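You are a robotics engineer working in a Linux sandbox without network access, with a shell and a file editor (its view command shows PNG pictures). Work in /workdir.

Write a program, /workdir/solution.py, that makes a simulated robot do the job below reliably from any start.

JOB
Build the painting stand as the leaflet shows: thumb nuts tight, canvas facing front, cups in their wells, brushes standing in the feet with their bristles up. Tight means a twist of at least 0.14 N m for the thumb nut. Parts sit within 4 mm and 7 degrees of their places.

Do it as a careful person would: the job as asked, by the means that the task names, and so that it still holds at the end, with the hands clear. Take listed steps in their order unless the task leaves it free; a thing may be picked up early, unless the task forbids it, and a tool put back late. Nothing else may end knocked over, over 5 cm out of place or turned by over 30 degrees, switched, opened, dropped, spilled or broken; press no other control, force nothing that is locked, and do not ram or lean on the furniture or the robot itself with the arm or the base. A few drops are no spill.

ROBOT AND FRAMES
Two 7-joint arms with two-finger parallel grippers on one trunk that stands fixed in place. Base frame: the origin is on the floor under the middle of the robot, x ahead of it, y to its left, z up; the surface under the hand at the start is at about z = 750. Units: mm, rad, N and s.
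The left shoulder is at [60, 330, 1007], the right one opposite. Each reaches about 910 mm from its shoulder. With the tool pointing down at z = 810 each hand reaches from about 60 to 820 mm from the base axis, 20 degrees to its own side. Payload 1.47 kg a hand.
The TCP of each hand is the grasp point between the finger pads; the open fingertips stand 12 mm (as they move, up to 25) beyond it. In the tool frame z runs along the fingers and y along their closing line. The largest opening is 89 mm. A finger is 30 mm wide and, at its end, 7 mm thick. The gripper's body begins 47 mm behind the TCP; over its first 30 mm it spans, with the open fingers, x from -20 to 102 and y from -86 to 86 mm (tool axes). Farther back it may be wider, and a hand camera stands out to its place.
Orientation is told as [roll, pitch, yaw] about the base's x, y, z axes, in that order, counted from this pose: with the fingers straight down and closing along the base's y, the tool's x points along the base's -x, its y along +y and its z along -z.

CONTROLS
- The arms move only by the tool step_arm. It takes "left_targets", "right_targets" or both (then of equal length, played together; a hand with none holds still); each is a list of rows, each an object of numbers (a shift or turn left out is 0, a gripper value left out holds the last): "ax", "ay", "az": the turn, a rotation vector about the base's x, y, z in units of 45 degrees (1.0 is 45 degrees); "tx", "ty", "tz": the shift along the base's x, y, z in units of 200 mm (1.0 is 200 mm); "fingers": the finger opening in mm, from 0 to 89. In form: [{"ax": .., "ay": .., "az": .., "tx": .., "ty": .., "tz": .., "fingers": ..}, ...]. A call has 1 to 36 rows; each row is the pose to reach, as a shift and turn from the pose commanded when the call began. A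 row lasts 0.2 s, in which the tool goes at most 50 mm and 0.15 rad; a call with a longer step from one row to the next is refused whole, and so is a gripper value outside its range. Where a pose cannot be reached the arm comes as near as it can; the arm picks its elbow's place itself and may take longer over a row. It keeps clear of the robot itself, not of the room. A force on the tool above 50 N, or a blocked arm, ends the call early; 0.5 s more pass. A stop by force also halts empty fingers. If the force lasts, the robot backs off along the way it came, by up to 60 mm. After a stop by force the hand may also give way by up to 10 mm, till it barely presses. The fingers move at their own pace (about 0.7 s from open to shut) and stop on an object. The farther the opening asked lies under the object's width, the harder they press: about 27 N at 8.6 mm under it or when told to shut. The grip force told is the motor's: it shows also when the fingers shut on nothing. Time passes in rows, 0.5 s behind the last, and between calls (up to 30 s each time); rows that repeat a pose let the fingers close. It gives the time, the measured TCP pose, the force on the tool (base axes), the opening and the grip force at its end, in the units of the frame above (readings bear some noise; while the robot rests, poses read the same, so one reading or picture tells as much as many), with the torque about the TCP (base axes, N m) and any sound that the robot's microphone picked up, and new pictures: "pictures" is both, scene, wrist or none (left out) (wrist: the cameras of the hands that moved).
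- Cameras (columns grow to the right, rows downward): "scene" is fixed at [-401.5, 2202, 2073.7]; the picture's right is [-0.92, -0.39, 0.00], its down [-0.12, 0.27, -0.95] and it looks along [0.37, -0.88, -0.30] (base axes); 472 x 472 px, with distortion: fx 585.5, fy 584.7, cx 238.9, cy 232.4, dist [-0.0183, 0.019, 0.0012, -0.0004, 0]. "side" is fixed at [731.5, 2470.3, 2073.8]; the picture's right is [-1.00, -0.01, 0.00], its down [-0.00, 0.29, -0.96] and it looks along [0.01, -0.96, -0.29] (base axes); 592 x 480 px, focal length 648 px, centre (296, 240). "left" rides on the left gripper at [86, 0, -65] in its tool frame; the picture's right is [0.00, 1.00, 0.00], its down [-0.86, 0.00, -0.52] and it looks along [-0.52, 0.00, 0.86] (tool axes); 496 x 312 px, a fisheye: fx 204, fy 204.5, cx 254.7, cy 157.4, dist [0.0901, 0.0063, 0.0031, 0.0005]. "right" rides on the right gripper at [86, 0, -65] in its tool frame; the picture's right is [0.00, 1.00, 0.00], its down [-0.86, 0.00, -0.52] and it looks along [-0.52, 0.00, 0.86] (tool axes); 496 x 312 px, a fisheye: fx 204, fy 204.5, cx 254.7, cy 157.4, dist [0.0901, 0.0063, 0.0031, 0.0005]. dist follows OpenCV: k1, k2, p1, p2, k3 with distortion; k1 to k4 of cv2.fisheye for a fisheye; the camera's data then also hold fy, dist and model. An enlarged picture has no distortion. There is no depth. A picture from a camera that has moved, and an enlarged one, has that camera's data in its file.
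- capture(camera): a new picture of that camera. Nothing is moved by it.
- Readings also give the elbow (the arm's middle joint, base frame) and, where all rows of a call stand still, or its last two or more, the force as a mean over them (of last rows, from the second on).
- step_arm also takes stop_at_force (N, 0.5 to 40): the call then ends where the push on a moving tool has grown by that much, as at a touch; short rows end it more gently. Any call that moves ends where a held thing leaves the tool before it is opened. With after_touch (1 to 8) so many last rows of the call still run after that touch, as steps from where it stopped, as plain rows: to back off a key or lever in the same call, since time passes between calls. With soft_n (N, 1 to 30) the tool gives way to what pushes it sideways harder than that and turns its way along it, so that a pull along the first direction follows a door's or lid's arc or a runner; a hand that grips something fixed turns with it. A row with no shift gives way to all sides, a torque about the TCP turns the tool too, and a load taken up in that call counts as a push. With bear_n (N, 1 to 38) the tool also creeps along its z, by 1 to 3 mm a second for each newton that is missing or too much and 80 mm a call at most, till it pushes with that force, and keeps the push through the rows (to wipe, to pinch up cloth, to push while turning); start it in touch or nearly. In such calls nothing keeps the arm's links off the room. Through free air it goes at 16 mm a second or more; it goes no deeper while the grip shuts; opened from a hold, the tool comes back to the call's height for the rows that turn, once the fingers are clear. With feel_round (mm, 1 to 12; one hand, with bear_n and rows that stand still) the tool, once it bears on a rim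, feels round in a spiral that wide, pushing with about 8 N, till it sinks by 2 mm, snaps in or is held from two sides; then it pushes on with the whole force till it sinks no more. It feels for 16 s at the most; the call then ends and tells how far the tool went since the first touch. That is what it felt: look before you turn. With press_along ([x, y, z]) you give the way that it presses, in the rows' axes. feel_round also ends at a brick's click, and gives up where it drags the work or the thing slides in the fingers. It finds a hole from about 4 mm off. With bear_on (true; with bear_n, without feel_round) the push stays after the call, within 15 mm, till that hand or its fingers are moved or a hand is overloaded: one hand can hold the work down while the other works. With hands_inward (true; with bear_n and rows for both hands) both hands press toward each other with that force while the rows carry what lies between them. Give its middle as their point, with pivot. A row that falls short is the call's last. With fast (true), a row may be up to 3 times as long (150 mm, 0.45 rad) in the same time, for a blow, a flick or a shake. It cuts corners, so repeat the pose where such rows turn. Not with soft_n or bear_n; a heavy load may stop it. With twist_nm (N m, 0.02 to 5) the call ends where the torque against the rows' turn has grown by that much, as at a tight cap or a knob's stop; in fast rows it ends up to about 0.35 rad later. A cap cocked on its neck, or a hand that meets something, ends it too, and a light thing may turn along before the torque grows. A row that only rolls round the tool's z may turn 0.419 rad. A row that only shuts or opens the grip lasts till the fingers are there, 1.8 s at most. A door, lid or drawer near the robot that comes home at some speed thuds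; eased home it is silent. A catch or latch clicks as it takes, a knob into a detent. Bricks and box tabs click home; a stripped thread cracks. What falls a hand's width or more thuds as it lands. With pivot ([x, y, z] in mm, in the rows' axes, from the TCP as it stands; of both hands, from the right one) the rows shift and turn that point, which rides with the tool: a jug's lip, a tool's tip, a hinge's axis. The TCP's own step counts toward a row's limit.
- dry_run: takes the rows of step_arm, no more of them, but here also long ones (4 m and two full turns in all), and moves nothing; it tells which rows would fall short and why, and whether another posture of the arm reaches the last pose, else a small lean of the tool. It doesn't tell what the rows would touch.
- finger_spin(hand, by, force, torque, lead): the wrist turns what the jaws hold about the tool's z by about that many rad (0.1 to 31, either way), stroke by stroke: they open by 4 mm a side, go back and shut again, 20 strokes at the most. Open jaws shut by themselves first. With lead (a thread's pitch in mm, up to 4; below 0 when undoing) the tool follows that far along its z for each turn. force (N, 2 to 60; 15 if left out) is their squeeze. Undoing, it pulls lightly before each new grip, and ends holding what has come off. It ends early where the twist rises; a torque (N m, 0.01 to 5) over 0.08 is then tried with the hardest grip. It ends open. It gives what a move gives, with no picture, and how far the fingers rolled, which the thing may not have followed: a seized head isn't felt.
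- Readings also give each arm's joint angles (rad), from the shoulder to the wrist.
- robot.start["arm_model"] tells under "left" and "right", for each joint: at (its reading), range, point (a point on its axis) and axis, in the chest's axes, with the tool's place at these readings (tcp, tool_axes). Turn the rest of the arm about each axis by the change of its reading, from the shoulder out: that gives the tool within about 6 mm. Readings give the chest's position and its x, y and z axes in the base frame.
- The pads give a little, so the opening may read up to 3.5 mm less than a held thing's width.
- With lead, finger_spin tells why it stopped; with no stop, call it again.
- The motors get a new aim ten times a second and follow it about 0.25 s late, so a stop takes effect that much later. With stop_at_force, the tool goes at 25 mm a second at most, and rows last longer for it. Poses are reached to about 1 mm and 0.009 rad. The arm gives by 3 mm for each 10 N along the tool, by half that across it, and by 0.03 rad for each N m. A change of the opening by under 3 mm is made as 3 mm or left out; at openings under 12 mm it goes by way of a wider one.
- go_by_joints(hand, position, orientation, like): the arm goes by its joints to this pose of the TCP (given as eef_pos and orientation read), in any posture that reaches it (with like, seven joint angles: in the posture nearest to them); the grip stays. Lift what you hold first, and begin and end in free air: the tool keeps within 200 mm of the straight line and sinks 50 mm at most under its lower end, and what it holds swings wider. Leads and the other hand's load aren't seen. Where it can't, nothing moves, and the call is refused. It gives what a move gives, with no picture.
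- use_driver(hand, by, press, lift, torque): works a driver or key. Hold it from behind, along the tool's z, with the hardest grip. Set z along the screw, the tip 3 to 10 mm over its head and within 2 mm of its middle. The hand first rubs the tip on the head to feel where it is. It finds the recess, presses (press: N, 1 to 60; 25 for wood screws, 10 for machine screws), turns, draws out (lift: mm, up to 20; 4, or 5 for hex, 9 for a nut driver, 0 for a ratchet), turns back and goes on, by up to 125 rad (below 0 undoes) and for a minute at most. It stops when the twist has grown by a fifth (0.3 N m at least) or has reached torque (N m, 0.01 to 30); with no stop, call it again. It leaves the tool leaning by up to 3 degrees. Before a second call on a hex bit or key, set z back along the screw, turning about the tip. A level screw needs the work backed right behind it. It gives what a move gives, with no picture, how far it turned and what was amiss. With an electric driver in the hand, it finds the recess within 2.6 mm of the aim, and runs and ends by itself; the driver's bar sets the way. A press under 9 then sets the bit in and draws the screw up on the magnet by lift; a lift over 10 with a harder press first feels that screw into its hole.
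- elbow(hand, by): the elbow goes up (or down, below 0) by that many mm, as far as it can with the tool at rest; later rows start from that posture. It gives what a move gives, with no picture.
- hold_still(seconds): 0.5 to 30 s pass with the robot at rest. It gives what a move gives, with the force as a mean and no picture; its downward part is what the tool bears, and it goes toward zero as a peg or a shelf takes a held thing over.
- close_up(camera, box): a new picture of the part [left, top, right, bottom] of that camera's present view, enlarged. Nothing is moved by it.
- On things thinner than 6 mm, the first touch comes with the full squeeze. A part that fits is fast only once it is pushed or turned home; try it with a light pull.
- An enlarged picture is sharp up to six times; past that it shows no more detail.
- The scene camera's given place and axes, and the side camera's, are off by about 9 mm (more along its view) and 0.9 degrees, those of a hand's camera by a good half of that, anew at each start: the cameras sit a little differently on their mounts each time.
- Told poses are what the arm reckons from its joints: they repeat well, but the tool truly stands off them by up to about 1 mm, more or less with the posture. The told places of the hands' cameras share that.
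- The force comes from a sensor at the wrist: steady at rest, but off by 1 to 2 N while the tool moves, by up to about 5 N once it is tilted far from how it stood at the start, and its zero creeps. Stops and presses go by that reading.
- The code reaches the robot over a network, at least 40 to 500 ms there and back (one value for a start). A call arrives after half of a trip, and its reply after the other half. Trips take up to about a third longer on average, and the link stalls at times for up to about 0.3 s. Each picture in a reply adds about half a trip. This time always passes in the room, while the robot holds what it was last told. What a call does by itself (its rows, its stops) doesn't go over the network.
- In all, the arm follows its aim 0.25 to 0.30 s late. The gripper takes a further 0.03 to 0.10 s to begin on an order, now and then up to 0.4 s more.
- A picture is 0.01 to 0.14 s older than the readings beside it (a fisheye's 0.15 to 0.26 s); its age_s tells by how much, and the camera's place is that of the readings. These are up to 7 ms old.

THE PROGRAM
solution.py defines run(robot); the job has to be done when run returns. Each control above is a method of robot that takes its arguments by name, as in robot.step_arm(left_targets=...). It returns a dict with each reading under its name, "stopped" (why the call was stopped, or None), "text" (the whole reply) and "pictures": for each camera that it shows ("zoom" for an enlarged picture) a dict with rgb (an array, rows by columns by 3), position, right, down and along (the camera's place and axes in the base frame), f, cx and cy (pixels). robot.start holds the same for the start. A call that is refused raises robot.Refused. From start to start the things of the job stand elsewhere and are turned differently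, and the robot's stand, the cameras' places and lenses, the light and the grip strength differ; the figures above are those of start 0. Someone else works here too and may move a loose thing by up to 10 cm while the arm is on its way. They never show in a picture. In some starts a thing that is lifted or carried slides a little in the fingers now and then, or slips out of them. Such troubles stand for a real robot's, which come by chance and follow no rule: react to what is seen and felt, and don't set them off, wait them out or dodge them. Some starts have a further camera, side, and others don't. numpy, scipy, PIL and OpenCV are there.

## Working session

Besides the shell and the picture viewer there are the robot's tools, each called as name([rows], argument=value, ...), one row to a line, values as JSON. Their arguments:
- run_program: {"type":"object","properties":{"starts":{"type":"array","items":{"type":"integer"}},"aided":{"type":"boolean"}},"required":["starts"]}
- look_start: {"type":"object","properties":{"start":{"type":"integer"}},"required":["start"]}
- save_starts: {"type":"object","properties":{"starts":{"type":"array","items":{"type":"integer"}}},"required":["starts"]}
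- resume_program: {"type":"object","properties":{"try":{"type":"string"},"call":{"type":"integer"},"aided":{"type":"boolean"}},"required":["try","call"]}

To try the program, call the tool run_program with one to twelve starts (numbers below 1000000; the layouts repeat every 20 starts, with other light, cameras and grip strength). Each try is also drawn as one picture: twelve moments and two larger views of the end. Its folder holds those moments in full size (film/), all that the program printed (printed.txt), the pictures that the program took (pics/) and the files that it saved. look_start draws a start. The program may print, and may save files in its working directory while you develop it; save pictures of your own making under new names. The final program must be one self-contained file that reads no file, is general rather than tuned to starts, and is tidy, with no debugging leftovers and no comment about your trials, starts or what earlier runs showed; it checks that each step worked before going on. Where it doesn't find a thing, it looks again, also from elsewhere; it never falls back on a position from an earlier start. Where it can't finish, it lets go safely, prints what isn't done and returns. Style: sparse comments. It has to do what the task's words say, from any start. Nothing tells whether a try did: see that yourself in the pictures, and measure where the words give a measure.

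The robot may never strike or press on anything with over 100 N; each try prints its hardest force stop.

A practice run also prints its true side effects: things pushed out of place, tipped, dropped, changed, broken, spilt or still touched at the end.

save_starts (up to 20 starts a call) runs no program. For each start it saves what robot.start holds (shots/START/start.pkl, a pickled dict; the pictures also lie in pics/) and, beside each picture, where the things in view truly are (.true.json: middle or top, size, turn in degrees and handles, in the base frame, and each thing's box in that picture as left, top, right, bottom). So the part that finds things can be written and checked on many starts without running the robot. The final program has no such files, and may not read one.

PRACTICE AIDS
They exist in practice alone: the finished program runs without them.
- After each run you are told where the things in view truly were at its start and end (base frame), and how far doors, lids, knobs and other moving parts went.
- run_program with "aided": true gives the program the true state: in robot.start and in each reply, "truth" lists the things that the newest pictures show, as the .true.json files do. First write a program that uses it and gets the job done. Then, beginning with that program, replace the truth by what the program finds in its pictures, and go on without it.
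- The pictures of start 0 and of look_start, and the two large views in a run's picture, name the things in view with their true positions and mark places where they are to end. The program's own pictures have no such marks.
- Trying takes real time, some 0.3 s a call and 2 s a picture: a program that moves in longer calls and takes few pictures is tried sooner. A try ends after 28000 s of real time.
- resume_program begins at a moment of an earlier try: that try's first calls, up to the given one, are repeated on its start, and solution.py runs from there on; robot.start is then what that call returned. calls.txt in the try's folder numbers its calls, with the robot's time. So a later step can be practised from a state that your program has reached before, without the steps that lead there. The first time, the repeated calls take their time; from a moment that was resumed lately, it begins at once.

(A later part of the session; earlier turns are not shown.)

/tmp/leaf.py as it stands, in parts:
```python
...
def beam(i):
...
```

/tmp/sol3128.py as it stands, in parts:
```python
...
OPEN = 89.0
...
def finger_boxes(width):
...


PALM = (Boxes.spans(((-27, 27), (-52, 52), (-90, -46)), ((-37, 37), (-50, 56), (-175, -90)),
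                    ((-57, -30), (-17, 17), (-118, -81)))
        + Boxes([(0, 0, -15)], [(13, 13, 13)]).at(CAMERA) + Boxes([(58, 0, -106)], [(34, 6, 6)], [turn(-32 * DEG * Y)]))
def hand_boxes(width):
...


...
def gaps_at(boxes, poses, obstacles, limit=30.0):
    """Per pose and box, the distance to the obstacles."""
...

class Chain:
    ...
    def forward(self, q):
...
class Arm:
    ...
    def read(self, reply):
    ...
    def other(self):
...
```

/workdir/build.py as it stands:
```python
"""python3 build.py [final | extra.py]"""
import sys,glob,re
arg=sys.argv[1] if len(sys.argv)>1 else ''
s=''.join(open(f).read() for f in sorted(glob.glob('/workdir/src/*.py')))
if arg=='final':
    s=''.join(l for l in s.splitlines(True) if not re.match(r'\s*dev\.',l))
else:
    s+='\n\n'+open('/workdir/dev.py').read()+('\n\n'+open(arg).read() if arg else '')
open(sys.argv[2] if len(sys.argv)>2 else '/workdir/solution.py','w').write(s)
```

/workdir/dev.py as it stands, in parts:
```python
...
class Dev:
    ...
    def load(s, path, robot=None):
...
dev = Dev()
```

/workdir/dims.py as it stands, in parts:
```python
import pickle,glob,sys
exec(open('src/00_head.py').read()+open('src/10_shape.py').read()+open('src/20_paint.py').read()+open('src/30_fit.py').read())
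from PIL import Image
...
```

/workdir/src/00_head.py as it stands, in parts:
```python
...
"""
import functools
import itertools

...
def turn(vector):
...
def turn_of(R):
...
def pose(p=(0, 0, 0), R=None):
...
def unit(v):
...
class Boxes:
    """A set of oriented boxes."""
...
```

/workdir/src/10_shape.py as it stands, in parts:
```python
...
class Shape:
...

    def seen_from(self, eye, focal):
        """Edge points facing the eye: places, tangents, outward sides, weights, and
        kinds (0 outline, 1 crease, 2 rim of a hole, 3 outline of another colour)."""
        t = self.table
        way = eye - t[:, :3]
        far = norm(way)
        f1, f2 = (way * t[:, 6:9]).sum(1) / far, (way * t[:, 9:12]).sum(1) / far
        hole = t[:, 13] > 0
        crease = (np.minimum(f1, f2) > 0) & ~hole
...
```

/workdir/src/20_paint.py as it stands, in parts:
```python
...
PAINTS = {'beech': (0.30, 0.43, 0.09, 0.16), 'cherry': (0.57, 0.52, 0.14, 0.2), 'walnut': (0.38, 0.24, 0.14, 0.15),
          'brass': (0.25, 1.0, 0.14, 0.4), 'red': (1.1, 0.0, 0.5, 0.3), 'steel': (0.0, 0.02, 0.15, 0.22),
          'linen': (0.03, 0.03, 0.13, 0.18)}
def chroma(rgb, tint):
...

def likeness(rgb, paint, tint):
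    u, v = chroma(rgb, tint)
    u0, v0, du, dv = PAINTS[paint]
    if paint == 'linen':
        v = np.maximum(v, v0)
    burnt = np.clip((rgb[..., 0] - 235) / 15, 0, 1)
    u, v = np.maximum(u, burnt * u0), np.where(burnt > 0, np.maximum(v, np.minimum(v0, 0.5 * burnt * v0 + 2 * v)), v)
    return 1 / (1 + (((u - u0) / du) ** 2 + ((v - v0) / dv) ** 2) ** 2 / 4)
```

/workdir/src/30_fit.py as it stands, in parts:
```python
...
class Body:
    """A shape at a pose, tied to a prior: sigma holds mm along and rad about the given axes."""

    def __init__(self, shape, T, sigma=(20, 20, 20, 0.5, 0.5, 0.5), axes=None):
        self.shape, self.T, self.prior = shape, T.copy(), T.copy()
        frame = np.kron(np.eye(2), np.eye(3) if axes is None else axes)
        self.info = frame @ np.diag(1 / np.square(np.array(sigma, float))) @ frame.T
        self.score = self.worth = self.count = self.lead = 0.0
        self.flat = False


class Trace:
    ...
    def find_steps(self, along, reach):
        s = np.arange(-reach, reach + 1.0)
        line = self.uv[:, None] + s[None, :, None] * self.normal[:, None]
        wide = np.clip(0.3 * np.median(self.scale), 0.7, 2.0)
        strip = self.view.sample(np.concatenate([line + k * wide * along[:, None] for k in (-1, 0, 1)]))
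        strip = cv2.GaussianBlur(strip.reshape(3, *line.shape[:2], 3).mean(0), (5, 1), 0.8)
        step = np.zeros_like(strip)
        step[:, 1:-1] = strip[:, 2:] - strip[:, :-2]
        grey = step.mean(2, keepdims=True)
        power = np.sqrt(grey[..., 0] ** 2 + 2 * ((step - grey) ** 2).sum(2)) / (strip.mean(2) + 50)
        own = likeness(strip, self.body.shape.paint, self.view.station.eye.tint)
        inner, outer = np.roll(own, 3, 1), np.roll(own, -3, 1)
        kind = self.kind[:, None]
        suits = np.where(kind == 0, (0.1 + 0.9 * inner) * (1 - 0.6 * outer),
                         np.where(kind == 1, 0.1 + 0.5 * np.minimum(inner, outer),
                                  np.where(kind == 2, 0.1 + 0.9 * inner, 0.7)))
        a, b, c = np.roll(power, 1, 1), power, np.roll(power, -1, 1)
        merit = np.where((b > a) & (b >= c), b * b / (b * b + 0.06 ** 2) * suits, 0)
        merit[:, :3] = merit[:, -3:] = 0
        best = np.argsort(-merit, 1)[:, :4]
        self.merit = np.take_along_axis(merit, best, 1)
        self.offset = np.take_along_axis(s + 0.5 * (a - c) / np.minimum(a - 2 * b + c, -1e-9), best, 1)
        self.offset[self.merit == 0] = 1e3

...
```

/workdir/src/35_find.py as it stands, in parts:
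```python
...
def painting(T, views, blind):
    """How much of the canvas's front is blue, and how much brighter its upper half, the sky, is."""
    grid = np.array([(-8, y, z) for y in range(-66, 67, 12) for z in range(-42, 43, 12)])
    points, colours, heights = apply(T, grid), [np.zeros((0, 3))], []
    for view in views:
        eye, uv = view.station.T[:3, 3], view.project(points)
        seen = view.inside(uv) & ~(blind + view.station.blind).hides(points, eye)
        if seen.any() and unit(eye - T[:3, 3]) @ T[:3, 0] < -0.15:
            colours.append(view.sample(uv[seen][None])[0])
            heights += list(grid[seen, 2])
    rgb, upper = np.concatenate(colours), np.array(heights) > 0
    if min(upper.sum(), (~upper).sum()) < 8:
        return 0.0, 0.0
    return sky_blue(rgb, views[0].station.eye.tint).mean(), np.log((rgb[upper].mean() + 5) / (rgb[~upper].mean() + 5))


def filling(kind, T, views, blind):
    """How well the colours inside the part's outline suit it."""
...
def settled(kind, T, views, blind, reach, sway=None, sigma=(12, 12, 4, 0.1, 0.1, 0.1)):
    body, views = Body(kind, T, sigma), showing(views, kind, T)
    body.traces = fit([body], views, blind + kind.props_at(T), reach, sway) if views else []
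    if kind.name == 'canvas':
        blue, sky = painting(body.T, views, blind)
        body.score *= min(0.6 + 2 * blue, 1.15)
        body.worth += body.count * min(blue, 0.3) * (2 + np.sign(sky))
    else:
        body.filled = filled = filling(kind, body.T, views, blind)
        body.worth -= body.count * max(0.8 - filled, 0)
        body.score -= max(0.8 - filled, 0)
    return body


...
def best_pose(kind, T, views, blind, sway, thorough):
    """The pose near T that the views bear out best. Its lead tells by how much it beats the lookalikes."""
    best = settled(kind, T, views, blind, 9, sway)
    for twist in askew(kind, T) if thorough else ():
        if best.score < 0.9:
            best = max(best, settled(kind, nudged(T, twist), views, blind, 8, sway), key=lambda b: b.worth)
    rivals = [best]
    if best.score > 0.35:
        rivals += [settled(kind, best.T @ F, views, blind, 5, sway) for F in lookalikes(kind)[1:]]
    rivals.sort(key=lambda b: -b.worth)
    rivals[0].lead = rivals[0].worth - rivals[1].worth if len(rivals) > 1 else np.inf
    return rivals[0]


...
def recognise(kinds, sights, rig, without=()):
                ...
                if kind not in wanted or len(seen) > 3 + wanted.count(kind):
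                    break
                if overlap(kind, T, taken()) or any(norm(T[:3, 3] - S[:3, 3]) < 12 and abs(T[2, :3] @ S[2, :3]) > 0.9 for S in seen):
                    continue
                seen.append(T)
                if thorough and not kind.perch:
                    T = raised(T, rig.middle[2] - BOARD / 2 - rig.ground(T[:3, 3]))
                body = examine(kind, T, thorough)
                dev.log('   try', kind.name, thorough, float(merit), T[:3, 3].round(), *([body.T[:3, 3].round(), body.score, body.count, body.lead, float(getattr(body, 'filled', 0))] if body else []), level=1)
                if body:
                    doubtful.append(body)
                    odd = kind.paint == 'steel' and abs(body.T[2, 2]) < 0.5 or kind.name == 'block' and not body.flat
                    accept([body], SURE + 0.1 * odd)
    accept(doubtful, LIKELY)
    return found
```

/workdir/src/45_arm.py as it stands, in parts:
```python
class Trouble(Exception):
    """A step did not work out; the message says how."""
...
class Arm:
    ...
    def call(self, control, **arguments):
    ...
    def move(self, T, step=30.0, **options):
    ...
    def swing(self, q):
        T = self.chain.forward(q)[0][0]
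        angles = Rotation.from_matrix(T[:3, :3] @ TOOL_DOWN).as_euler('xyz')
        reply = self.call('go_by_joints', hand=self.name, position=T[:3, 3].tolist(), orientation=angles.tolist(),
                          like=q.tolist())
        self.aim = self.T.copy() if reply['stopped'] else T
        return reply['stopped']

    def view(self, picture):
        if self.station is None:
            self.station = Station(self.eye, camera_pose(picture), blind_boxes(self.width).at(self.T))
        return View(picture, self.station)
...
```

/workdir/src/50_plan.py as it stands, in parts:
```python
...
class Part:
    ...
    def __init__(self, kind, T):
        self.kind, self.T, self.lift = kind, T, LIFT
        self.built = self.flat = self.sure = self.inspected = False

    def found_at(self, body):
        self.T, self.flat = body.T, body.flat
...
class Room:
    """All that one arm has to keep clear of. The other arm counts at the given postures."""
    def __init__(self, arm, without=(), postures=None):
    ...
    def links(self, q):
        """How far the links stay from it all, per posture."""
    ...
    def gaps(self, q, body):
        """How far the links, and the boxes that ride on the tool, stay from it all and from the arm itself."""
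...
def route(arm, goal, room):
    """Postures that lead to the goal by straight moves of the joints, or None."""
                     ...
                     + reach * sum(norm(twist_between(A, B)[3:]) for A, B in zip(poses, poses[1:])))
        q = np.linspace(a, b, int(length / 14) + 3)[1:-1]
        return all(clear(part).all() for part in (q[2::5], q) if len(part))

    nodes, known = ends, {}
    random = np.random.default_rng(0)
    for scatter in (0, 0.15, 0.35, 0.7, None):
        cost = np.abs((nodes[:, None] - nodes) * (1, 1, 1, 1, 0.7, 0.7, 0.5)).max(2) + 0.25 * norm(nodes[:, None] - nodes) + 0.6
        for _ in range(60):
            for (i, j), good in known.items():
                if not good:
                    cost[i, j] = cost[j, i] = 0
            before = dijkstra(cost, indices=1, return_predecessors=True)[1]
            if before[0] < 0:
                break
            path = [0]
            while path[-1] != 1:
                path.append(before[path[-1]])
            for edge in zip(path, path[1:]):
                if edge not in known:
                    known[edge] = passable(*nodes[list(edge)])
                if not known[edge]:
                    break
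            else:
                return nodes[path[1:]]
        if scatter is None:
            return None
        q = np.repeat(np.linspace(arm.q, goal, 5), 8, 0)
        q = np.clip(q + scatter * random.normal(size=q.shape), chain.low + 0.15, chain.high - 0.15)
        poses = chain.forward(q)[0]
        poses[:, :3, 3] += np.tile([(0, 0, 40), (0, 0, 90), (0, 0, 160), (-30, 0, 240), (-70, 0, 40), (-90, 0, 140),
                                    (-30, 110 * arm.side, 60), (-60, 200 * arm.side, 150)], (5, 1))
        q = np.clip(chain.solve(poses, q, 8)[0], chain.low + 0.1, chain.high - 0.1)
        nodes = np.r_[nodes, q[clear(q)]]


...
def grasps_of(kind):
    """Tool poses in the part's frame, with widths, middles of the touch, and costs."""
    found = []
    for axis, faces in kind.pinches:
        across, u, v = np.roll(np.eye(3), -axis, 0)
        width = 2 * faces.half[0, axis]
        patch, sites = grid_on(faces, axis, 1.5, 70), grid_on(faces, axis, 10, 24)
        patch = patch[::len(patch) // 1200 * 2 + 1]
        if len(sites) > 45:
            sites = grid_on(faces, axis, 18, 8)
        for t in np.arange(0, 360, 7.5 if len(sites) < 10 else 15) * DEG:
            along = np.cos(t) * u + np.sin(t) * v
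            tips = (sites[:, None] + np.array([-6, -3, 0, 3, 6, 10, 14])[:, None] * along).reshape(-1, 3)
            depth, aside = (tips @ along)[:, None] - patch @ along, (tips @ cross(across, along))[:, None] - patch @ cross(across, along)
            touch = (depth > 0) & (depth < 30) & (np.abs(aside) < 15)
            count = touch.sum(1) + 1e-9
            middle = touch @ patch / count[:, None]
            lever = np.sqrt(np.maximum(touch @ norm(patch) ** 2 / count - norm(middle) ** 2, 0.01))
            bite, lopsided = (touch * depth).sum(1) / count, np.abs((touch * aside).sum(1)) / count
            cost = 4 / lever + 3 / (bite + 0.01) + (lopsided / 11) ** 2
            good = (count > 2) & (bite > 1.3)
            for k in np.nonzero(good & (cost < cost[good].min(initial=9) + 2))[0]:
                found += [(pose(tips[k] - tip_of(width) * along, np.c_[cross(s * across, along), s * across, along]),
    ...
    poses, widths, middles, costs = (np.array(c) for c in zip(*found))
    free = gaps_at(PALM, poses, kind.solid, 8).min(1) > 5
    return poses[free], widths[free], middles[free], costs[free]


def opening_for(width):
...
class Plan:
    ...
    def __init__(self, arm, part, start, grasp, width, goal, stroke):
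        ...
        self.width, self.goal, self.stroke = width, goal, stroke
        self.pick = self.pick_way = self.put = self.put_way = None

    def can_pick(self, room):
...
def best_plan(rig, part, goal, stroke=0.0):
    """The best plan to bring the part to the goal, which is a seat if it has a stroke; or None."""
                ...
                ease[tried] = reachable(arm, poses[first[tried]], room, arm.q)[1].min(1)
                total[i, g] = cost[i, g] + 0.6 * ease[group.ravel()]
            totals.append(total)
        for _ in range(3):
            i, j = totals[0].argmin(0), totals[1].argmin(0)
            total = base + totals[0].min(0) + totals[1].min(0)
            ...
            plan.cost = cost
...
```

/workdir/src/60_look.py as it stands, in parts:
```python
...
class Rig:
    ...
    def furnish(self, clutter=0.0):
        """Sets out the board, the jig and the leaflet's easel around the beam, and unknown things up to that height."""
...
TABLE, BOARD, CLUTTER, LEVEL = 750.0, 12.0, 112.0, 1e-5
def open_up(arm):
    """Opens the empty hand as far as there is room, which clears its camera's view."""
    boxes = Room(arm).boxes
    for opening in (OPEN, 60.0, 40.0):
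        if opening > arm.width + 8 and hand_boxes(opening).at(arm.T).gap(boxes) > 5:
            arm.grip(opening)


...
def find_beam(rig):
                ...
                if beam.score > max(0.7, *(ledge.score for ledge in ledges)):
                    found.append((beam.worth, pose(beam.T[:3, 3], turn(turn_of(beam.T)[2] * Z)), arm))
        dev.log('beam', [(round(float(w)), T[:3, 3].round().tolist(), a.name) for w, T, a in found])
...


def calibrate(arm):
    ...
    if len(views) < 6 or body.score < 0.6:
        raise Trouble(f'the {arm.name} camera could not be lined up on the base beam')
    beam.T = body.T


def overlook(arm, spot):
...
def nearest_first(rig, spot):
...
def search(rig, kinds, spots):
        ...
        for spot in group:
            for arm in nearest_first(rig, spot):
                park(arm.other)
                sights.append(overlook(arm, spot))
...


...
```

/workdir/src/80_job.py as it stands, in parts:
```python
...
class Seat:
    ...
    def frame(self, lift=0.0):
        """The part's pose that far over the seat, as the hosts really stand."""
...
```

```bash
cd /workdir && grep -v -e 'calibrate ' -e '] found ' runs/014_start7/log.txt | cut -c1-190 | sed -n '141,200p'; echo; grep -v -e 'calibrate ' -e '] found ' runs/014_start10/log.txt | grep -e ==== -e desc -e wigg -e TROU -e after -e 'beam \[(' -e 'plan block' | cut -c1-170 | uniq -f3 | head -40
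```

```text
[315 466s c204] plan post left cost 2.71 base 1.38 touch [  0.   1. -46.] w 12.00 pick z [-0.    0.5  -0.87] put z [ 0.   -0.87 -0.5 ] x [ 0.   -0.5   0.87]
[315 466s c206] plan post left cost 2.71 base 1.38 touch [  0.   1. -46.] w 12.00 pick z [-0.    0.5  -0.87] put z [ 0.   -0.87 -0.5 ] x [ 0.   -0.5   0.87]
[321 477s c206] take post [ 1.01 -4.12 -2.45 -2.66 -0.01  4.05] 0.94
[324 480s c206] down None [ 0.34  0.02 -0.34  3.06  0.88 -2.3 ] [ 1.  -0.3  0.2]
[325 482s c206] gripped 12.10 [ 1.1 -0.1  0.3] [0.01 0.14 0.04]
[326 483s c206] lifted None 12.10 [ 1.1  0.2 -0.2] [-0.03  0.13  0.02]
[330 486s c206] measure post [-0.6 -2.2 -0.6  8.4  0.6  0.9] 0.88 beam [ 0.3 -0.2  0.1 -0.   0.  -1.1] 0.87 
[334 492s c207] watched True [492.   -8.2 847.8] [-0.27  0.64 -0.72]
[338 492s c207] slid? 0.66 0.65
[338 492s c207] measure post [ 0.2  0.  -3.1 -0.1  0.1  1.6] 0.66 beam [ 0.2 -0.  -0.2 -0.   0.  -4.7] 0.56 [-0.2 -2.3 -1.8 -1.5  4.9  1.9]
[338 492s c207] off [ 0.21 -0.25  3.05] [ 3.61 -1.53 -6.89]
[340 496s c207] descent True left 0.05 [-0.2  0.8  1. ] [ 0.03 -0.09  0.14]
[347 500s c208] after left post [ 0.57 -2.55 -0.42 24.64  6.19 33.54] 0.68 [0.72] [  0.56  63.45 116.58]
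[347 500s c208] ===== right post
[347 500s c209] plan post left cost 2.67 base 1.38 touch [ -1.   0. -46.] w 12.00 pick z [-0.    0.5  -0.87] put z [ 0.87  0.   -0.5 ] x [0.5  0.   0.87]
[353 509s c209] take post [ 1.17 -7.31 -1.52 -1.85 -0.01  3.53] 0.67
[356 513s c209] down None [ 0.05  0.27  0.31 -1.76  3.47 -0.63] [ 1.1 -0.3  0.3]
[357 514s c209] gripped 12.10 [ 1.4 -0.2  0.3] [0.   0.17 0.06]
[358 516s c209] lifted None 12.10 [ 1.4  0.3 -0.1] [-0.06  0.18  0.05]
[362 521s c209] measure post [ 2.2 -0.1 -1.5 -1.3 12.8  0.4] 0.93 beam [-0.   0.1  0.2 -0.   0.  -2.1] 0.97 
[366 527s c210] watched True [ 518.1 -114.4  847.9] [-0.64  0.26 -0.72]
[370 527s c210] measure post [-0.3 -0.1 -0.9  0.5  0.  -2.1] 0.80 beam [-0.1  0.1 -0.3  0.  -0.   2.8] 0.67 [ 1.2 -1.6 -0.7 -2.5  2.7  2.5]
[370 527s c210] off [-0.11 -0.48  0.74] [-1.52  1.2   1.48]
[375 528s c210] measure post [ 0.1 -0.  -0.9 -0.2 -1.3 -0.2] 0.79 beam [-0.  -0.2  0.1  0.  -0.   0. ] 0.64 [ 0.7 -2.3 -0.6 -2.8  3.   1.4]
[375 528s c210] off [-0.18 -0.3   0.56] [-1.29  2.5   1.72]
[377 531s c210] descent True left 27.64 [ 0.7 -0.7  1.1] [ 0.08  0.27 -0.02]
[378 535s c210] wiggled 17.74 [ 0.9 -0.7  1.3]
[380 537s c210] descent True left 2.94 [ 0.9 -0.8  1.7] [ 0.06  0.28 -0.03]
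[381 541s c210] wiggled 2.97 [0.3 0.6 4.2]
[383 543s c210] descent True left 2.87 [ 1.2 -0.3  2.6] [ 0.07  0.31 -0.04]
[388 544s c210] measure post [ 0.8  0.  -0.  -0.7 18.5 -3.6] 0.89 beam [-0.2 -0.2  0.5 -0.  -0.  -0.5] 0.64 [ 0.7 -2.1 -0.3 -3.   3.6  2.8]
[388 544s c210] off [ 0.79 -0.21  0.46] [ -0.62 -16.05   4.88]
[393 546s c210] measure post [-0.1  0.2  0.  -0.9 -0.4 -4. ] 0.85 beam [ 0.1  0.1 -0.2 -0.  -0.   0.2] 0.65 [ 0.8 -1.8 -0.5 -3.   3.6  3.2]
[393 546s c210] off [ 0.62 -0.24 -0.25] [ 1.7  -3.64 -0.51]
[398 547s c211] measure post [-0.   0.1  0.   0.3  0.2 -1.3] 0.86 beam [-0.1 -0.   0.3 -0.  -0.   0. ] 0.63 [ 0.7 -1.9 -0.1 -2.8  3.7  2.8]
[398 547s c211] off [ 0.51 -0.09  0.05] [-0.99 -3.9  -0.53]
[401 550s c211] descent True left 2.08 [1.2 0.2 1.9] [ 0.11  0.31 -0.01]
[402 554s c211] wiggled 2.08 [1.  0.4 2. ]
[404 556s c211] descent True left 2.12 [ 1.6 -0.1  1.8] [ 0.11  0.31 -0.02]
[409 557s c211] measure post [ 0.6 -0.4  0.  -1.7  3.2 -1.8] 0.87 beam [-0.2 -0.3 -0.2 -0.   0.  -0.6] 0.68 [ 0.7 -1.9 -0.4 -2.9  3.5  3.2]
[409 557s c211] off [ 0.11  0.17 -0.23] [ 3.06 -7.1   2.05]
[411 560s c211] descent True left 2.21 [ 0.9 -0.4  2.2] [ 0.07  0.32 -0.04]
[412 564s c211] wiggled 2.25 [0.1 1.3 3.7]
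[414 566s c211] descent True left 2.25 [0.6 0.  2.3] [ 0.06  0.25 -0.07]
[419 566s c211] measure post [ 0.1  0.3 -0.   0.9  8.4 -1.8] 0.83 beam [ 0.1  0.1 -0.1 -0.  -0.  -1.4] 0.65 [ 0.7 -2.1 -0.5 -2.6  4.   2. ]
[419 566s c211] off [ 0.2   0.07 -0.1 ] [ -0.28 -15.51   1.01]
[424 568s c211] measure post [ 0.1 -0.4  0.  -1.   0.8 -1.8] 0.89 beam [-0.3  0.   0.1 -0.  -0.   0.2] 0.64 [ 0.4 -2.  -0.4 -2.7  3.9  2.4]
[424 568s c211] off [0.   0.17 0.02] [-0.29  3.71  3.22]
[426 570s c211] descent True left 2.21 [1.4 0.4 1.6] [ 0.11  0.3  -0.03]
[427 574s c211] wiggled 2.21 [1.4 0.2 2.7]
[427 574s c211] TROUBLE right post the right post does not go in
[430 580s c211] STOPPED there is no place to put the post down

[2 0s c3] beam [(130, [526.0, -77.0, 764.0], 'left'), (121, [529.0, -77.0, 763.0], 'right'), (73, [497.0, 200.0, 761.0], 'right')]
[77 92s c31] ===== left foot
[122 164s c36] descent True left 11.20 [ 0.   0.5 -0.4] [-0.07  0.02  0.  ]
[123 168s c36] wiggled 10.81 [ 0.1 -0.8  3.3]
[125 171s c36] descent True left 10.30 [0.  0.2 0. ] [-0.03  0.02  0.  ]
[148 183s c37] descent True left 0.39 [0.2 0.2 0.4] [-0.07  0.06  0.02]
[155 187s c37] after left foot [ -0.03   0.11  -0.04 -20.38   0.5   -0.69] 0.97 [0.92] [ -0.03 100.11  12.96]
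[155 187s c37] ===== right foot
[188 220s c39] descent True left 9.07 [ 0.5  0.2 -0.7] [-0.06  0.06  0.03]
[189 224s c39] wiggled 2.87 [-0.3 -0.2  2.9]
[191 227s c39] descent True left 2.47 [ 0.   0.4 -0.3] [-0.06 -0.03  0.04]
[192 231s c39] wiggled -1.43 [-0.3 -0.3  3.5]
[194 233s c39] descent True left -1.53 [ 0.9  0.3 -0.3] [-0.07  0.04  0.03]
[201 237s c39] after right foot [ -0.08  -0.13  -0.06 -12.07  -0.84   2.29] 0.85 [0.87] [  -0.08 -100.13   12.94]
[201 237s c39] ===== left post
[236 279s c44] descent True left 23.93 [ 0.1  0.3 -0.2] [ 0.02  0.01 -0.01]
[237 283s c44] wiggled 0.77 [-0.3  0.3  0. ]
[239 286s c44] descent True left -0.03 [-0.2  0.4  0.5] [ 0.01 -0.01  0.01]
[246 290s c45] after left post [ 0.32 -0.64  0.98  1.18  1.95  2.17] 0.54 [0.89] [  0.32  65.36 117.98]
[246 290s c45] ===== right post
[252 300s c46] TROUBLE right post the post lies askew
[278 336s c49] descent True left -1.40 [0.1 0.3 0.1] [-0.01 -0.02 -0.03]
[285 340s c49] after right post [-0.07  0.35  0.09 -2.02 -0.8   0.07] 0.78 [0.71] [ -0.07 -65.65 117.09]
[285 340s c49] ===== left block
[285 340s c52] plan block right cost 1.98 base 0.80 touch [-4.  0.  5.] w 32.00 pick z [-0.17 -0.58 -0.79] put z [ 0.61  0.   -0.79] x [-0.79 -0.   -0.61]
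[285 340s c54] plan block right cost 2.21 base 0.80 touch [-4.  0.  5.] w 32.00 pick z [ 0.16  0.59 -0.79] put z [ 0.61  0.   -0.79] x [-0.79 -0.   -0.61]
[315 388s c55] descent True left 0.13 [ 0.2 -0.8  0.6] [0.07 0.01 0.05]
[322 392s c55] after left block [-0.41  0.72  0.53  0.97  7.95  1.56] 0.90 [0.66] [-0.04 65.96 48.51]
[322 392s c55] ===== right block
[322 392s c57] plan block right cost 1.92 base 0.90 touch [-0. -5.  6.] w 32.00 pick z [-0.59  0.16 -0.79] put z [-0.    0.61 -0.79] x [ 0.   -0.79 -0.61]
[323 398s c58] TROUBLE right block the right arm finds no free way
[323 398s c60] plan block right cost 1.92 base 0.90 touch [-0. -5.  6.] w 32.00 pick z [-0.59  0.16 -0.79] put z [-0.    0.61 -0.79] x [ 0.   -0.79 -0.61]
[323 398s c61] TROUBLE right block the right arm finds no free way
[323 398s c63] plan block right cost 1.92 base 0.90 touch [-0. -5.  6.] w 32.00 pick z [-0.59  0.16 -0.79] put z [-0.    0.61 -0.79] x [ 0.   -0.79 -0.61]
[323 398s c65] TROUBLE right block the right arm finds no free way
[323 398s c67] plan block right cost 1.92 base 0.90 touch [-0. -5.  6.] w 32.00 pick z [-0.59  0.16 -0.79] put z [-0.    0.61 -0.79] x [ 0.   -0.79 -0.61]
[323 398s c68] TROUBLE right block the right arm finds no free way
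[323 398s c70] plan block right cost 1.92 base 0.90 touch [-0. -5.  6.] w 32.00 pick z [-0.59  0.16 -0.79] put z [-0.    0.61 -0.79] x [ 0.   -0.79 -0.61]
[323 398s c71] TROUBLE right block the right arm finds no free way
[323 398s c73] plan block right cost 1.92 base 0.90 touch [-0. -5.  6.] w 32.00 pick z [-0.59  0.16 -0.79] put z [-0.    0.61 -0.79] x [ 0.   -0.79 -0.61]
```

```bash
cd /workdir && python3 - <<'E'
from PIL import Image
def cat(out,files,scale=1):
    ims=[Image.open(f) for f in files]
    W=max(i.width for i in ims);H=sum(i.height for i in ims)
    M=Image.new('RGB',(W,H));y=0
    for i in ims: M.paste(i,(0,y));y+=i.height
    M=M.resize((int(W*scale),int(H*scale)),Image.LANCZOS);M.save(out);print(M.size)
cat('v/a.png',['runs/014_start3/d0267_measure.jpg'])
cat('v/b.png',['runs/014_start3/d0534_take.jpg','runs/014_start3/d0545_measure.jpg'])
E
```

```text
(992, 992)
(1488, 992)
```

View /workdir/v/a.png

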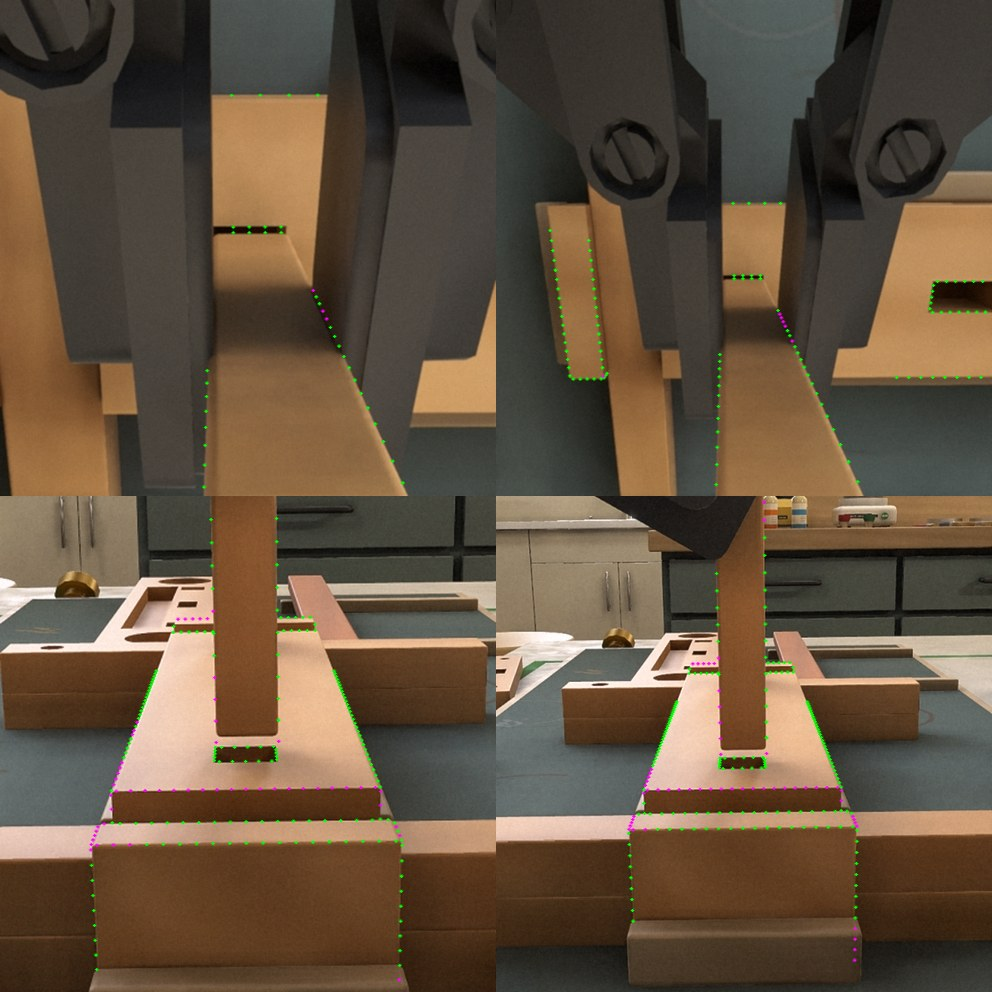

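View /workdir/v/b.png

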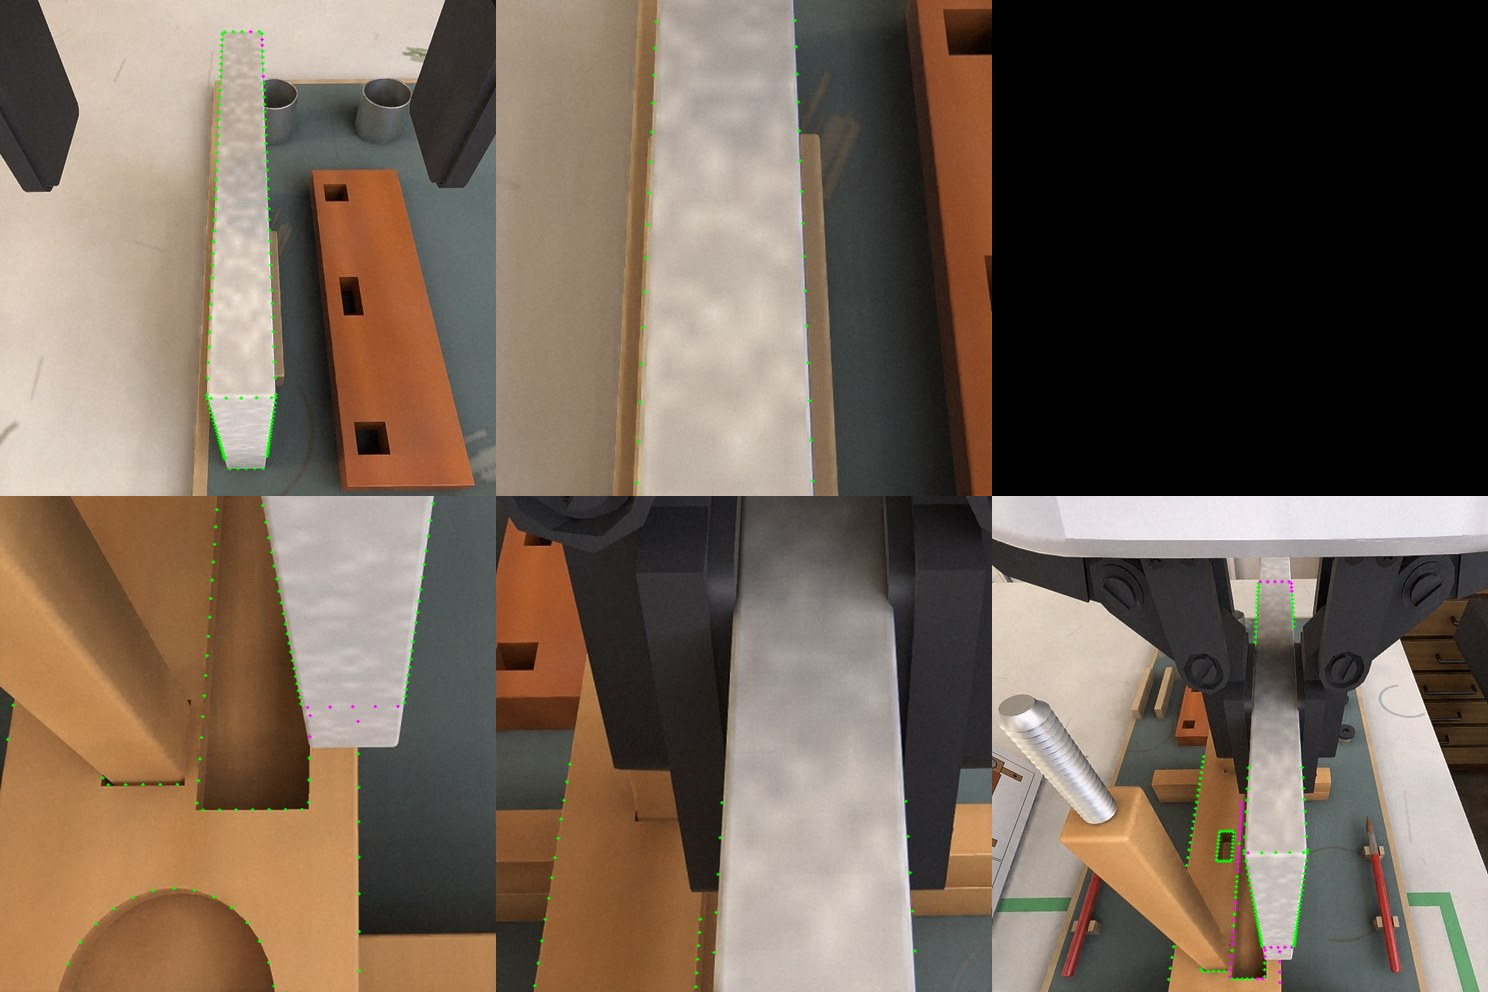

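```bash
cd /workdir && cat off.py; grep -A14 '^#316 ' runs/014_start3/texts.txt | cut -c1-200 | head -24; sed -n '315,319p' runs/014_start3/calls.txt | cut -c1-400; ls runs/014_start10/*.pkl; grep -A22 '^#157 ' runs/014_start3/texts.txt | cut -c1-300 | head -8
```

```text
import os,sys,types,json,glob
os.environ['OMP_NUM_THREADS']=os.environ['OPENBLAS_NUM_THREADS']='1'
os.system('python3 /workdir/build.py "" /tmp/sol%d.py'%os.getpid());exec(compile(open('/tmp/sol%d.py'%os.getpid()).read(),'/tmp/sol%d.py'%os.getpid(),'exec'))
dev.file=None
K=(1,1,1,1e3,1e3,1e3)
NAMES={'canvas clamp':'clamp','canvas ledge':'ledge','cross foot':'foot','head rail':'rail','height block':'block','middle mast':'mast','oil dipper cup':'cup','short detail brush':'brush','small landscape canvas':'canvas','thick washer':'washer','upright post':'post'}
def truth(i):
    seen={}
    for f in glob.glob(f'/workdir/shots/{i%20}/pics/*.true.json'):
        for t in json.load(open(f))['things']: seen[(NAMES.get(t['name'],t['name']),tuple(t['centre']))]=t
    out=[(n,np.array(c,float)) for n,c in seen]
    b=[c for n,c in out if n=='ledge'][0]+(33,-295,-7)
    return out+[('beam',b),('brush',b+(-111,0,10))]
def offline(i): return Rig(types.SimpleNamespace(start=pickle.load(open(f'/workdir/shots/{i}/start.pkl','rb'))))
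#316 step_arm {}
clock: 392.1
left_eef_pos: [299.8, 400.3, 1092.0]
left_orientation: [0.002, 0.0, -1.045]
left_wrist_force: [-0.4, 0.1, -0.2]
left_ft_torque: [-0.02, -0.05, -0.01]
left_width: 88.7
left_grip_force: 0.0
left_joint angles: [0.127, -0.808, -0.244, 2.314, -0.176, 1.618, 2.044]
left_elbow: [-112.9, 365.0, 1246.1]
right_eef_pos: [367.0, -354.0, 825.5]
right_orientation: [0.004, -0.653, 2.519]
right_wrist_force: [0.0, 0.3, -0.3]
right_ft_torque: [0.0, 0.03, 0.04]
right_width: 31.9
315 390.8 s step_arm
316 392.1 s step_arm
317 394.0 s go_by_joints
318 395.7 s go_by_joints
319 396.8 s go_by_joints
runs/014_start10/k0077_survey.pkl
runs/014_start10/k0155_left_foot.pkl
runs/014_start10/k0201_right_foot.pkl
runs/014_start10/k0246_left_post.pkl
runs/014_start10/k0285_right_post.pkl
runs/014_start10/k0322_left_block.pkl
#157 step_arm {'stop_at_force': 5.0}
clock: 231.3
left_eef_pos: [576.9, 170.7, 810.5]
left_orientation: [0.006, -0.005, 3.137]
left_wrist_force: [-0.5, 0.4, 0.2]
left_ft_torque: [-0.05, -0.06, 0.0]
left_width: 18.0
left_grip_force: 21.5
```

```bash
cd /workdir && grep -A18 '^#316 ' runs/014_start3/texts.txt | tail -4; grep -A18 '^#318 ' runs/014_start3/texts.txt | grep -e '^#' -e right_joint -e right_eef; grep -A24 '^#157 ' runs/014_start3/texts.txt | tail -7 | cut -c1-400; grep -A24 '^#158 ' runs/014_start3/texts.txt | tail -7 | cut -c1-600
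cat > t_way.py <<'E'
exec(open('off.py').read())
rig,seats=dev.load('runs/014_start10/k0322_left_block.pkl')
seat=[s for s in seats if s.title=='right block'][0]
part=[p for p in rig.parts if p.kind.name=='block' and not p.built][0]
plan=best_plan(rig,part,seat.frame(),seat.stroke)
arm=plan.arm;print(arm.name,arm.q,arm.T[:3,3],arm.width,plan.pick,arm.other.T[:3,3])
room=Room(arm,postures=[])
for q in (arm.q,plan.pick):
    T=arm.chain.forward(q)[0]
    print(room.gaps(q[None],arm.boxes),room.links(q[None]),gaps_at(arm.boxes,T,room.boxes),gaps_at(hand_boxes(42),T,room.boxes))
print(part.place,plan.pick_way)
E
python3 t_way.py
```

```text
right_grip_force: 24.7
right_joint angles: [1.588, -0.85, -1.742, 2.255, -0.459, 1.393, 0.895]
right_elbow: [116.1, -555.1, 1194.0]
right joints allow a turn about the tool's z of: [2.618, -4.538]
#318 go_by_joints {'hand': 'right', 'position': [433.14902973470896, -348.93796349846883, 990.5570793912993], 'orientation': [-0.021525545967956194, -0.34657114301610403, 2.4459320114008865]}
right_eef_pos: [433.2, -348.9, 991.3]
right_joint angles: [1.002, -0.248, -1.082, 2.07, 0.01, 1.452, 0.658]
left joints allow a turn about the tool's z of: [4.014, -3.316]
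chest position: [0.1, -0.1, 1007.1]
chest axes: [[1.0, 0.0, 0.0], [0.0, 1.0, 0.0], [0.0, 0.0, 1.0]]
stopped in row 3 (left hand): the force on the tool changed by as much as was asked; the commanded pose now lies on the row's line, as far along as the tool got
#158 step_arm {'bear_n': 4, 'press_along': [0, 0, -1]}
clock: 235.1
left_eef_pos: [577.1, 170.3, 802.6]
left joints allow a turn about the tool's z of: [4.014, -3.316]
chest position: [0.0, -0.1, 1007.1]
chest axes: [[1.0, 0.0, 0.0001], [0.0, 1.0, 0.0], [-0.0001, 0.0, 1.0]]
#159 hold_still {'seconds': 0.5}
clock: 236.2
left_eef_pos: [577.2, 170.3, 802.6]
left_orientation: [0.005, -0.007, 3.136]
[0 0s c2] plan block right cost 1.92 base 0.90 touch [-0. -5.  6.] w 32.00 pick z [-0.59  0.16 -0.79] put z [-0.    0.61 -0.79] x [ 0.   -0.79 -0.61]
right [ 0.67  0.17  0.03  2.29 -1.26  0.43 -1.33] [484.8 -14.6 860.5] 89.0 [ 0.13  0.41 -0.45  2.01  0.13  1.42 -0.13] [ 527.3  100.4 1062. ]
[30.] [89.] [[30. 30. 30. 30. 30. 30. 30. 30. 30. 30. 30. 30. 30.]] [[15.74 14.35 15.74 14.4  30.   30.   30.   30.   30.   30.   30.   30.   30.  ]]
[28.03] [89.] [[28.03 30.   30.   30.   30.   30.   30.   30.   30.   30.   30.   28.13 30.  ]] [[24.24 24.24 30.   30.   30.   30.   30.   30.   30.   30.   30.   28.13 30.  ]]
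[ 360.95 -419.15  766.95] [26.37 -7.42 35.7 ]
```

```bash
cd /workdir && cat >> t_way.py <<'E'
print(route(arm,plan.pick,room))
q=np.linspace(arm.q,plan.pick,12);print(room.gaps(q,arm.boxes))
print(grep:=0)
E
python3 t_way.py | tail -8; grep -A18 '^#323 ' runs/014_start10/texts.txt | grep -e '^#' -e joint -e eef -e width | cut -c1-200
```

```text
[0 0s c2] plan block right cost 1.92 base 0.90 touch [-0. -5.  6.] w 32.00 pick z [-0.59  0.16 -0.79] put z [-0.    0.61 -0.79] x [ 0.   -0.79 -0.61]
right [ 0.67  0.17  0.03  2.29 -1.26  0.43 -1.33] [484.8 -14.6 860.5] 89.0 [ 0.13  0.41 -0.45  2.01  0.13  1.42 -0.13] [ 527.3  100.4 1062. ]
[30.] [89.] [[30. 30. 30. 30. 30. 30. 30. 30. 30. 30. 30. 30. 30.]] [[15.74 14.35 15.74 14.4  30.   30.   30.   30.   30.   30.   30.   30.   30.  ]]
[28.03] [89.] [[28.03 30.   30.   30.   30.   30.   30.   30.   30.   30.   30.   28.13 30.  ]] [[24.24 24.24 30.   30.   30.   30.   30.   30.   30.   30.   30.   28.13 30.  ]]
[ 360.95 -419.15  766.95] [26.37 -7.42 35.7 ]
None
[ 30.   -13.25 -15.7  -44.58 -16.91  12.    29.5   27.11  19.57  19.82  22.45  28.03]
0
#323 go_by_joints {'hand': 'left', 'position': [300.0000000002958, 400.00000000009567, 1091.5157676448637], 'orientation': [-1.0835776720341528e-12, -1.0347278589506459e-12, -2.094395102393378]}
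left_eef_pos: [300.0, 399.8, 1091.4]
left_width: 89.0
left_joint angles: [0.288, -0.846, -0.335, 2.314, -0.243, 1.635, 1.089]
right_eef_pos: [484.6, -14.5, 860.4]
right_width: 89.0
right_joint angles: [0.668, 0.175, 0.03, 2.295, -1.265, 0.429, -1.326]
```

```bash
cd /workdir && df -h . | tail -1 && du -sh runs && python3 - <<'E'
import re
def sub(f,a,b,n=1):
    s=open(f).read(); assert s.count(a)>=1,(f,a); open(f,'w').write(s.replace(a,b) if n==0 else s.replace(a,b,n))
sub('src/00_head.py','import functools\n','import copy\nimport functools\n')
# lenient colours
sub('src/20_paint.py','def likeness(rgb, paint, tint):\n    u, v = chroma(rgb, tint)\n    u0, v0, du, dv = PAINTS[paint]\n',
 'def likeness(rgb, paint, tint, spread=1.0):\n    u, v = chroma(rgb, tint)\n    u0, v0, du, dv = np.multiply(PAINTS[paint], (1, 1, spread, spread))\n')
sub('src/30_fit.py','''    def __init__(self, shape, T, sigma=(20, 20, 20, 0.5, 0.5, 0.5), axes=None):
        self.shape, self.T, self.prior = shape, T.copy(), T.copy()''','''    def __init__(self, shape, T, sigma, axes=None, shaded=False):
        self.shape, self.T, self.prior, self.shaded = shape, T.copy(), T.copy(), shaded''')
sub('src/30_fit.py','''    """A shape at a pose, tied to a prior: sigma holds mm along and rad about the given axes."""''',
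'''    """A shape at a pose, tied to a prior: sigma holds mm along and rad about the given axes.
    The colour of a shaded one counts less."""''')
sub('src/30_fit.py','''        self.flat = False
''','''        self.flat, self.traces = False, []
''')
sub('src/30_fit.py','''        own = likeness(strip, self.body.shape.paint, self.view.station.eye.tint)
        inner, outer = np.roll(own, 3, 1), np.roll(own, -3, 1)
''','''        paint, tint = self.body.shape.paint, self.view.station.eye.tint
        inner = np.roll(likeness(strip, paint, tint, 1 + self.body.shaded), 3, 1)
        outer = np.roll(likeness(strip, paint, tint), -3, 1)
''')
sub('src/10_shape.py','''    def seen_from(self, eye, focal):''','''    def scaled(self, scale):
        shape = copy.copy(self)
        shape.table = np.c_[self.table[:, :3] * scale, self.table[:, 3:]]
        shape.opaque = Boxes(self.opaque.centre * scale, self.opaque.half * scale)
        return shape

    def seen_from(self, eye, focal):''')
# canvas front unknown
sub('src/35_find.py','''    """How much of the canvas's front is blue, and how much brighter its upper half, the sky, is."""''',
'''    """How much of the canvas's front is blue, and how much brighter its upper half, the sky, is; None if unseen."""''')
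sub('src/35_find.py','''        return 0.0, 0.0
''','''        return None
''')
sub('src/35_find.py','''        blue, sky = painting(body.T, views, blind)
        body.score *= min(0.6 + 2 * blue, 1.15)
        body.worth += body.count * min(blue, 0.3) * (2 + np.sign(sky))
    else:
        body.filled = filled = filling(kind, body.T, views, blind)
''','''        blue, sky = painting(body.T, views, blind) or (0.05, 0.02 * body.T[2, 2])
        body.score *= min(0.6 + 2 * blue, 1.15)
        body.worth += body.count * min(blue, 0.3) * (2 + np.sign(sky))
    else:
        filled = filling(kind, body.T, views, blind)
''')
sub('src/35_find.py',", body.lead, float(getattr(body, 'filled', 0))]",", body.lead]")
sub('src/35_find.py','''    rivals.sort(key=lambda b: -b.worth)
''','''    best.worth += 0.01 * best.count
    rivals.sort(key=lambda b: -b.worth)
''')
# swing fallback
sub('src/45_arm.py','''        reply = self.call('go_by_joints', hand=self.name, position=T[:3, 3].tolist(), orientation=angles.tolist(),
                          like=q.tolist())
''','''        try:
            reply = self.call('go_by_joints', hand=self.name, position=T[:3, 3].tolist(), orientation=angles.tolist(),
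                              like=q.tolist())
        except Trouble:
            if np.abs(q - self.q).max() > 0.35:
                return self.swing((q + self.q) / 2) or self.swing(q)
            return self.move(T, 20)
''')
# own-part clearance of the finger tips
sub('src/50_plan.py','''    free = gaps_at(PALM, poses, kind.solid, 8).min(1) > 5
''','''    free = gaps_at(PALM, poses, kind.solid, 8).min(1) > 5
    for width in np.unique(widths):
        free[widths == width] &= gaps_at(finger_boxes(width + 6)[:4], poses[widths == width], kind.solid, 3).min(1) > 1.7
''')
sub('src/50_plan.py','        for _ in range(60):\n','        for _ in range(250):\n')
sub('src/50_plan.py','''        self.built = self.flat = self.sure = self.inspected = False
''','''        self.built = self.flat = self.sure = self.inspected = False
        self.failed = []
''')
sub('src/50_plan.py','''        self.pick = self.pick_way = self.put = self.put_way = None
''','''        self.pick = self.pick_way = self.put = self.put_way = self.cost = None

    @property
    def shut(self):
        return max(self.width - 9, 0)
''')
sub('src/50_plan.py','''                total[i, g] = cost[i, g] + 0.6 * ease[group.ravel()]
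''','''                total[i, g] = cost[i, g] + 0.6 * ease[group.ravel()]
                for who, T in part.failed:
                    total[i, g] += 1.5 * (who is arm) * ((poses[:, :3, :3] * T[:3, :3]).sum((1, 2)) > 2.8)
''')
s=open('src/50_plan.py').read()
s=re.sub(r"            dev.log\('plan'.*\n","",s); open('src/50_plan.py','w').write(s)
# furnish after calibration
sub('src/60_look.py','''        raise Trouble(f'the {arm.name} camera could not be lined up on the base beam')
    beam.T = body.T
''','''        raise Trouble(f'the {arm.name} camera could not be lined up on the base beam')
    beam.T = body.T
    rig.furnish(CLUTTER)
''')
sub('src/60_look.py','''found.append((beam.worth, pose(beam.T[:3, 3], turn(turn_of(beam.T)[2] * Z)), arm))''',
'''found.append((beam.worth, pose(np.r_[beam.T[:2, 3], TABLE + BOARD], turn(turn_of(beam.T)[2] * Z)), arm))''')
sub('src/60_look.py','''    boxes = Room(arm).boxes
    for opening in (OPEN, 60.0, 40.0):
''','''    boxes = Room(arm).boxes
    for opening in () if arm.load else (OPEN, 60.0, 40.0):
''')
sub('src/60_look.py','''    for arm in nearest_first(rig, spot):
        if len(ways) < count:''','''    if part.kind.name == 'canvas':
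        cost += 2 * unit(eyes - spot) @ part.T[:3, 0]
    for arm in nearest_first(rig, spot):
        if len(ways) < count:''')
E
python3 t_way.py | tail -8
```

```text
/dev/vda        252G  3.1G   79G   4% /
1.6G	runsTraceback (most recent call last):
  File "/workdir/t_way.py", line 5, in <module>
    plan=best_plan(rig,part,seat.frame(),seat.stroke)
  File "/tmp/sol3678.py", line 1463, in best_plan
    for who, T in part.failed:
                  ^^^^^^^^^^^
AttributeError: 'Part' object has no attribute 'failed'
```

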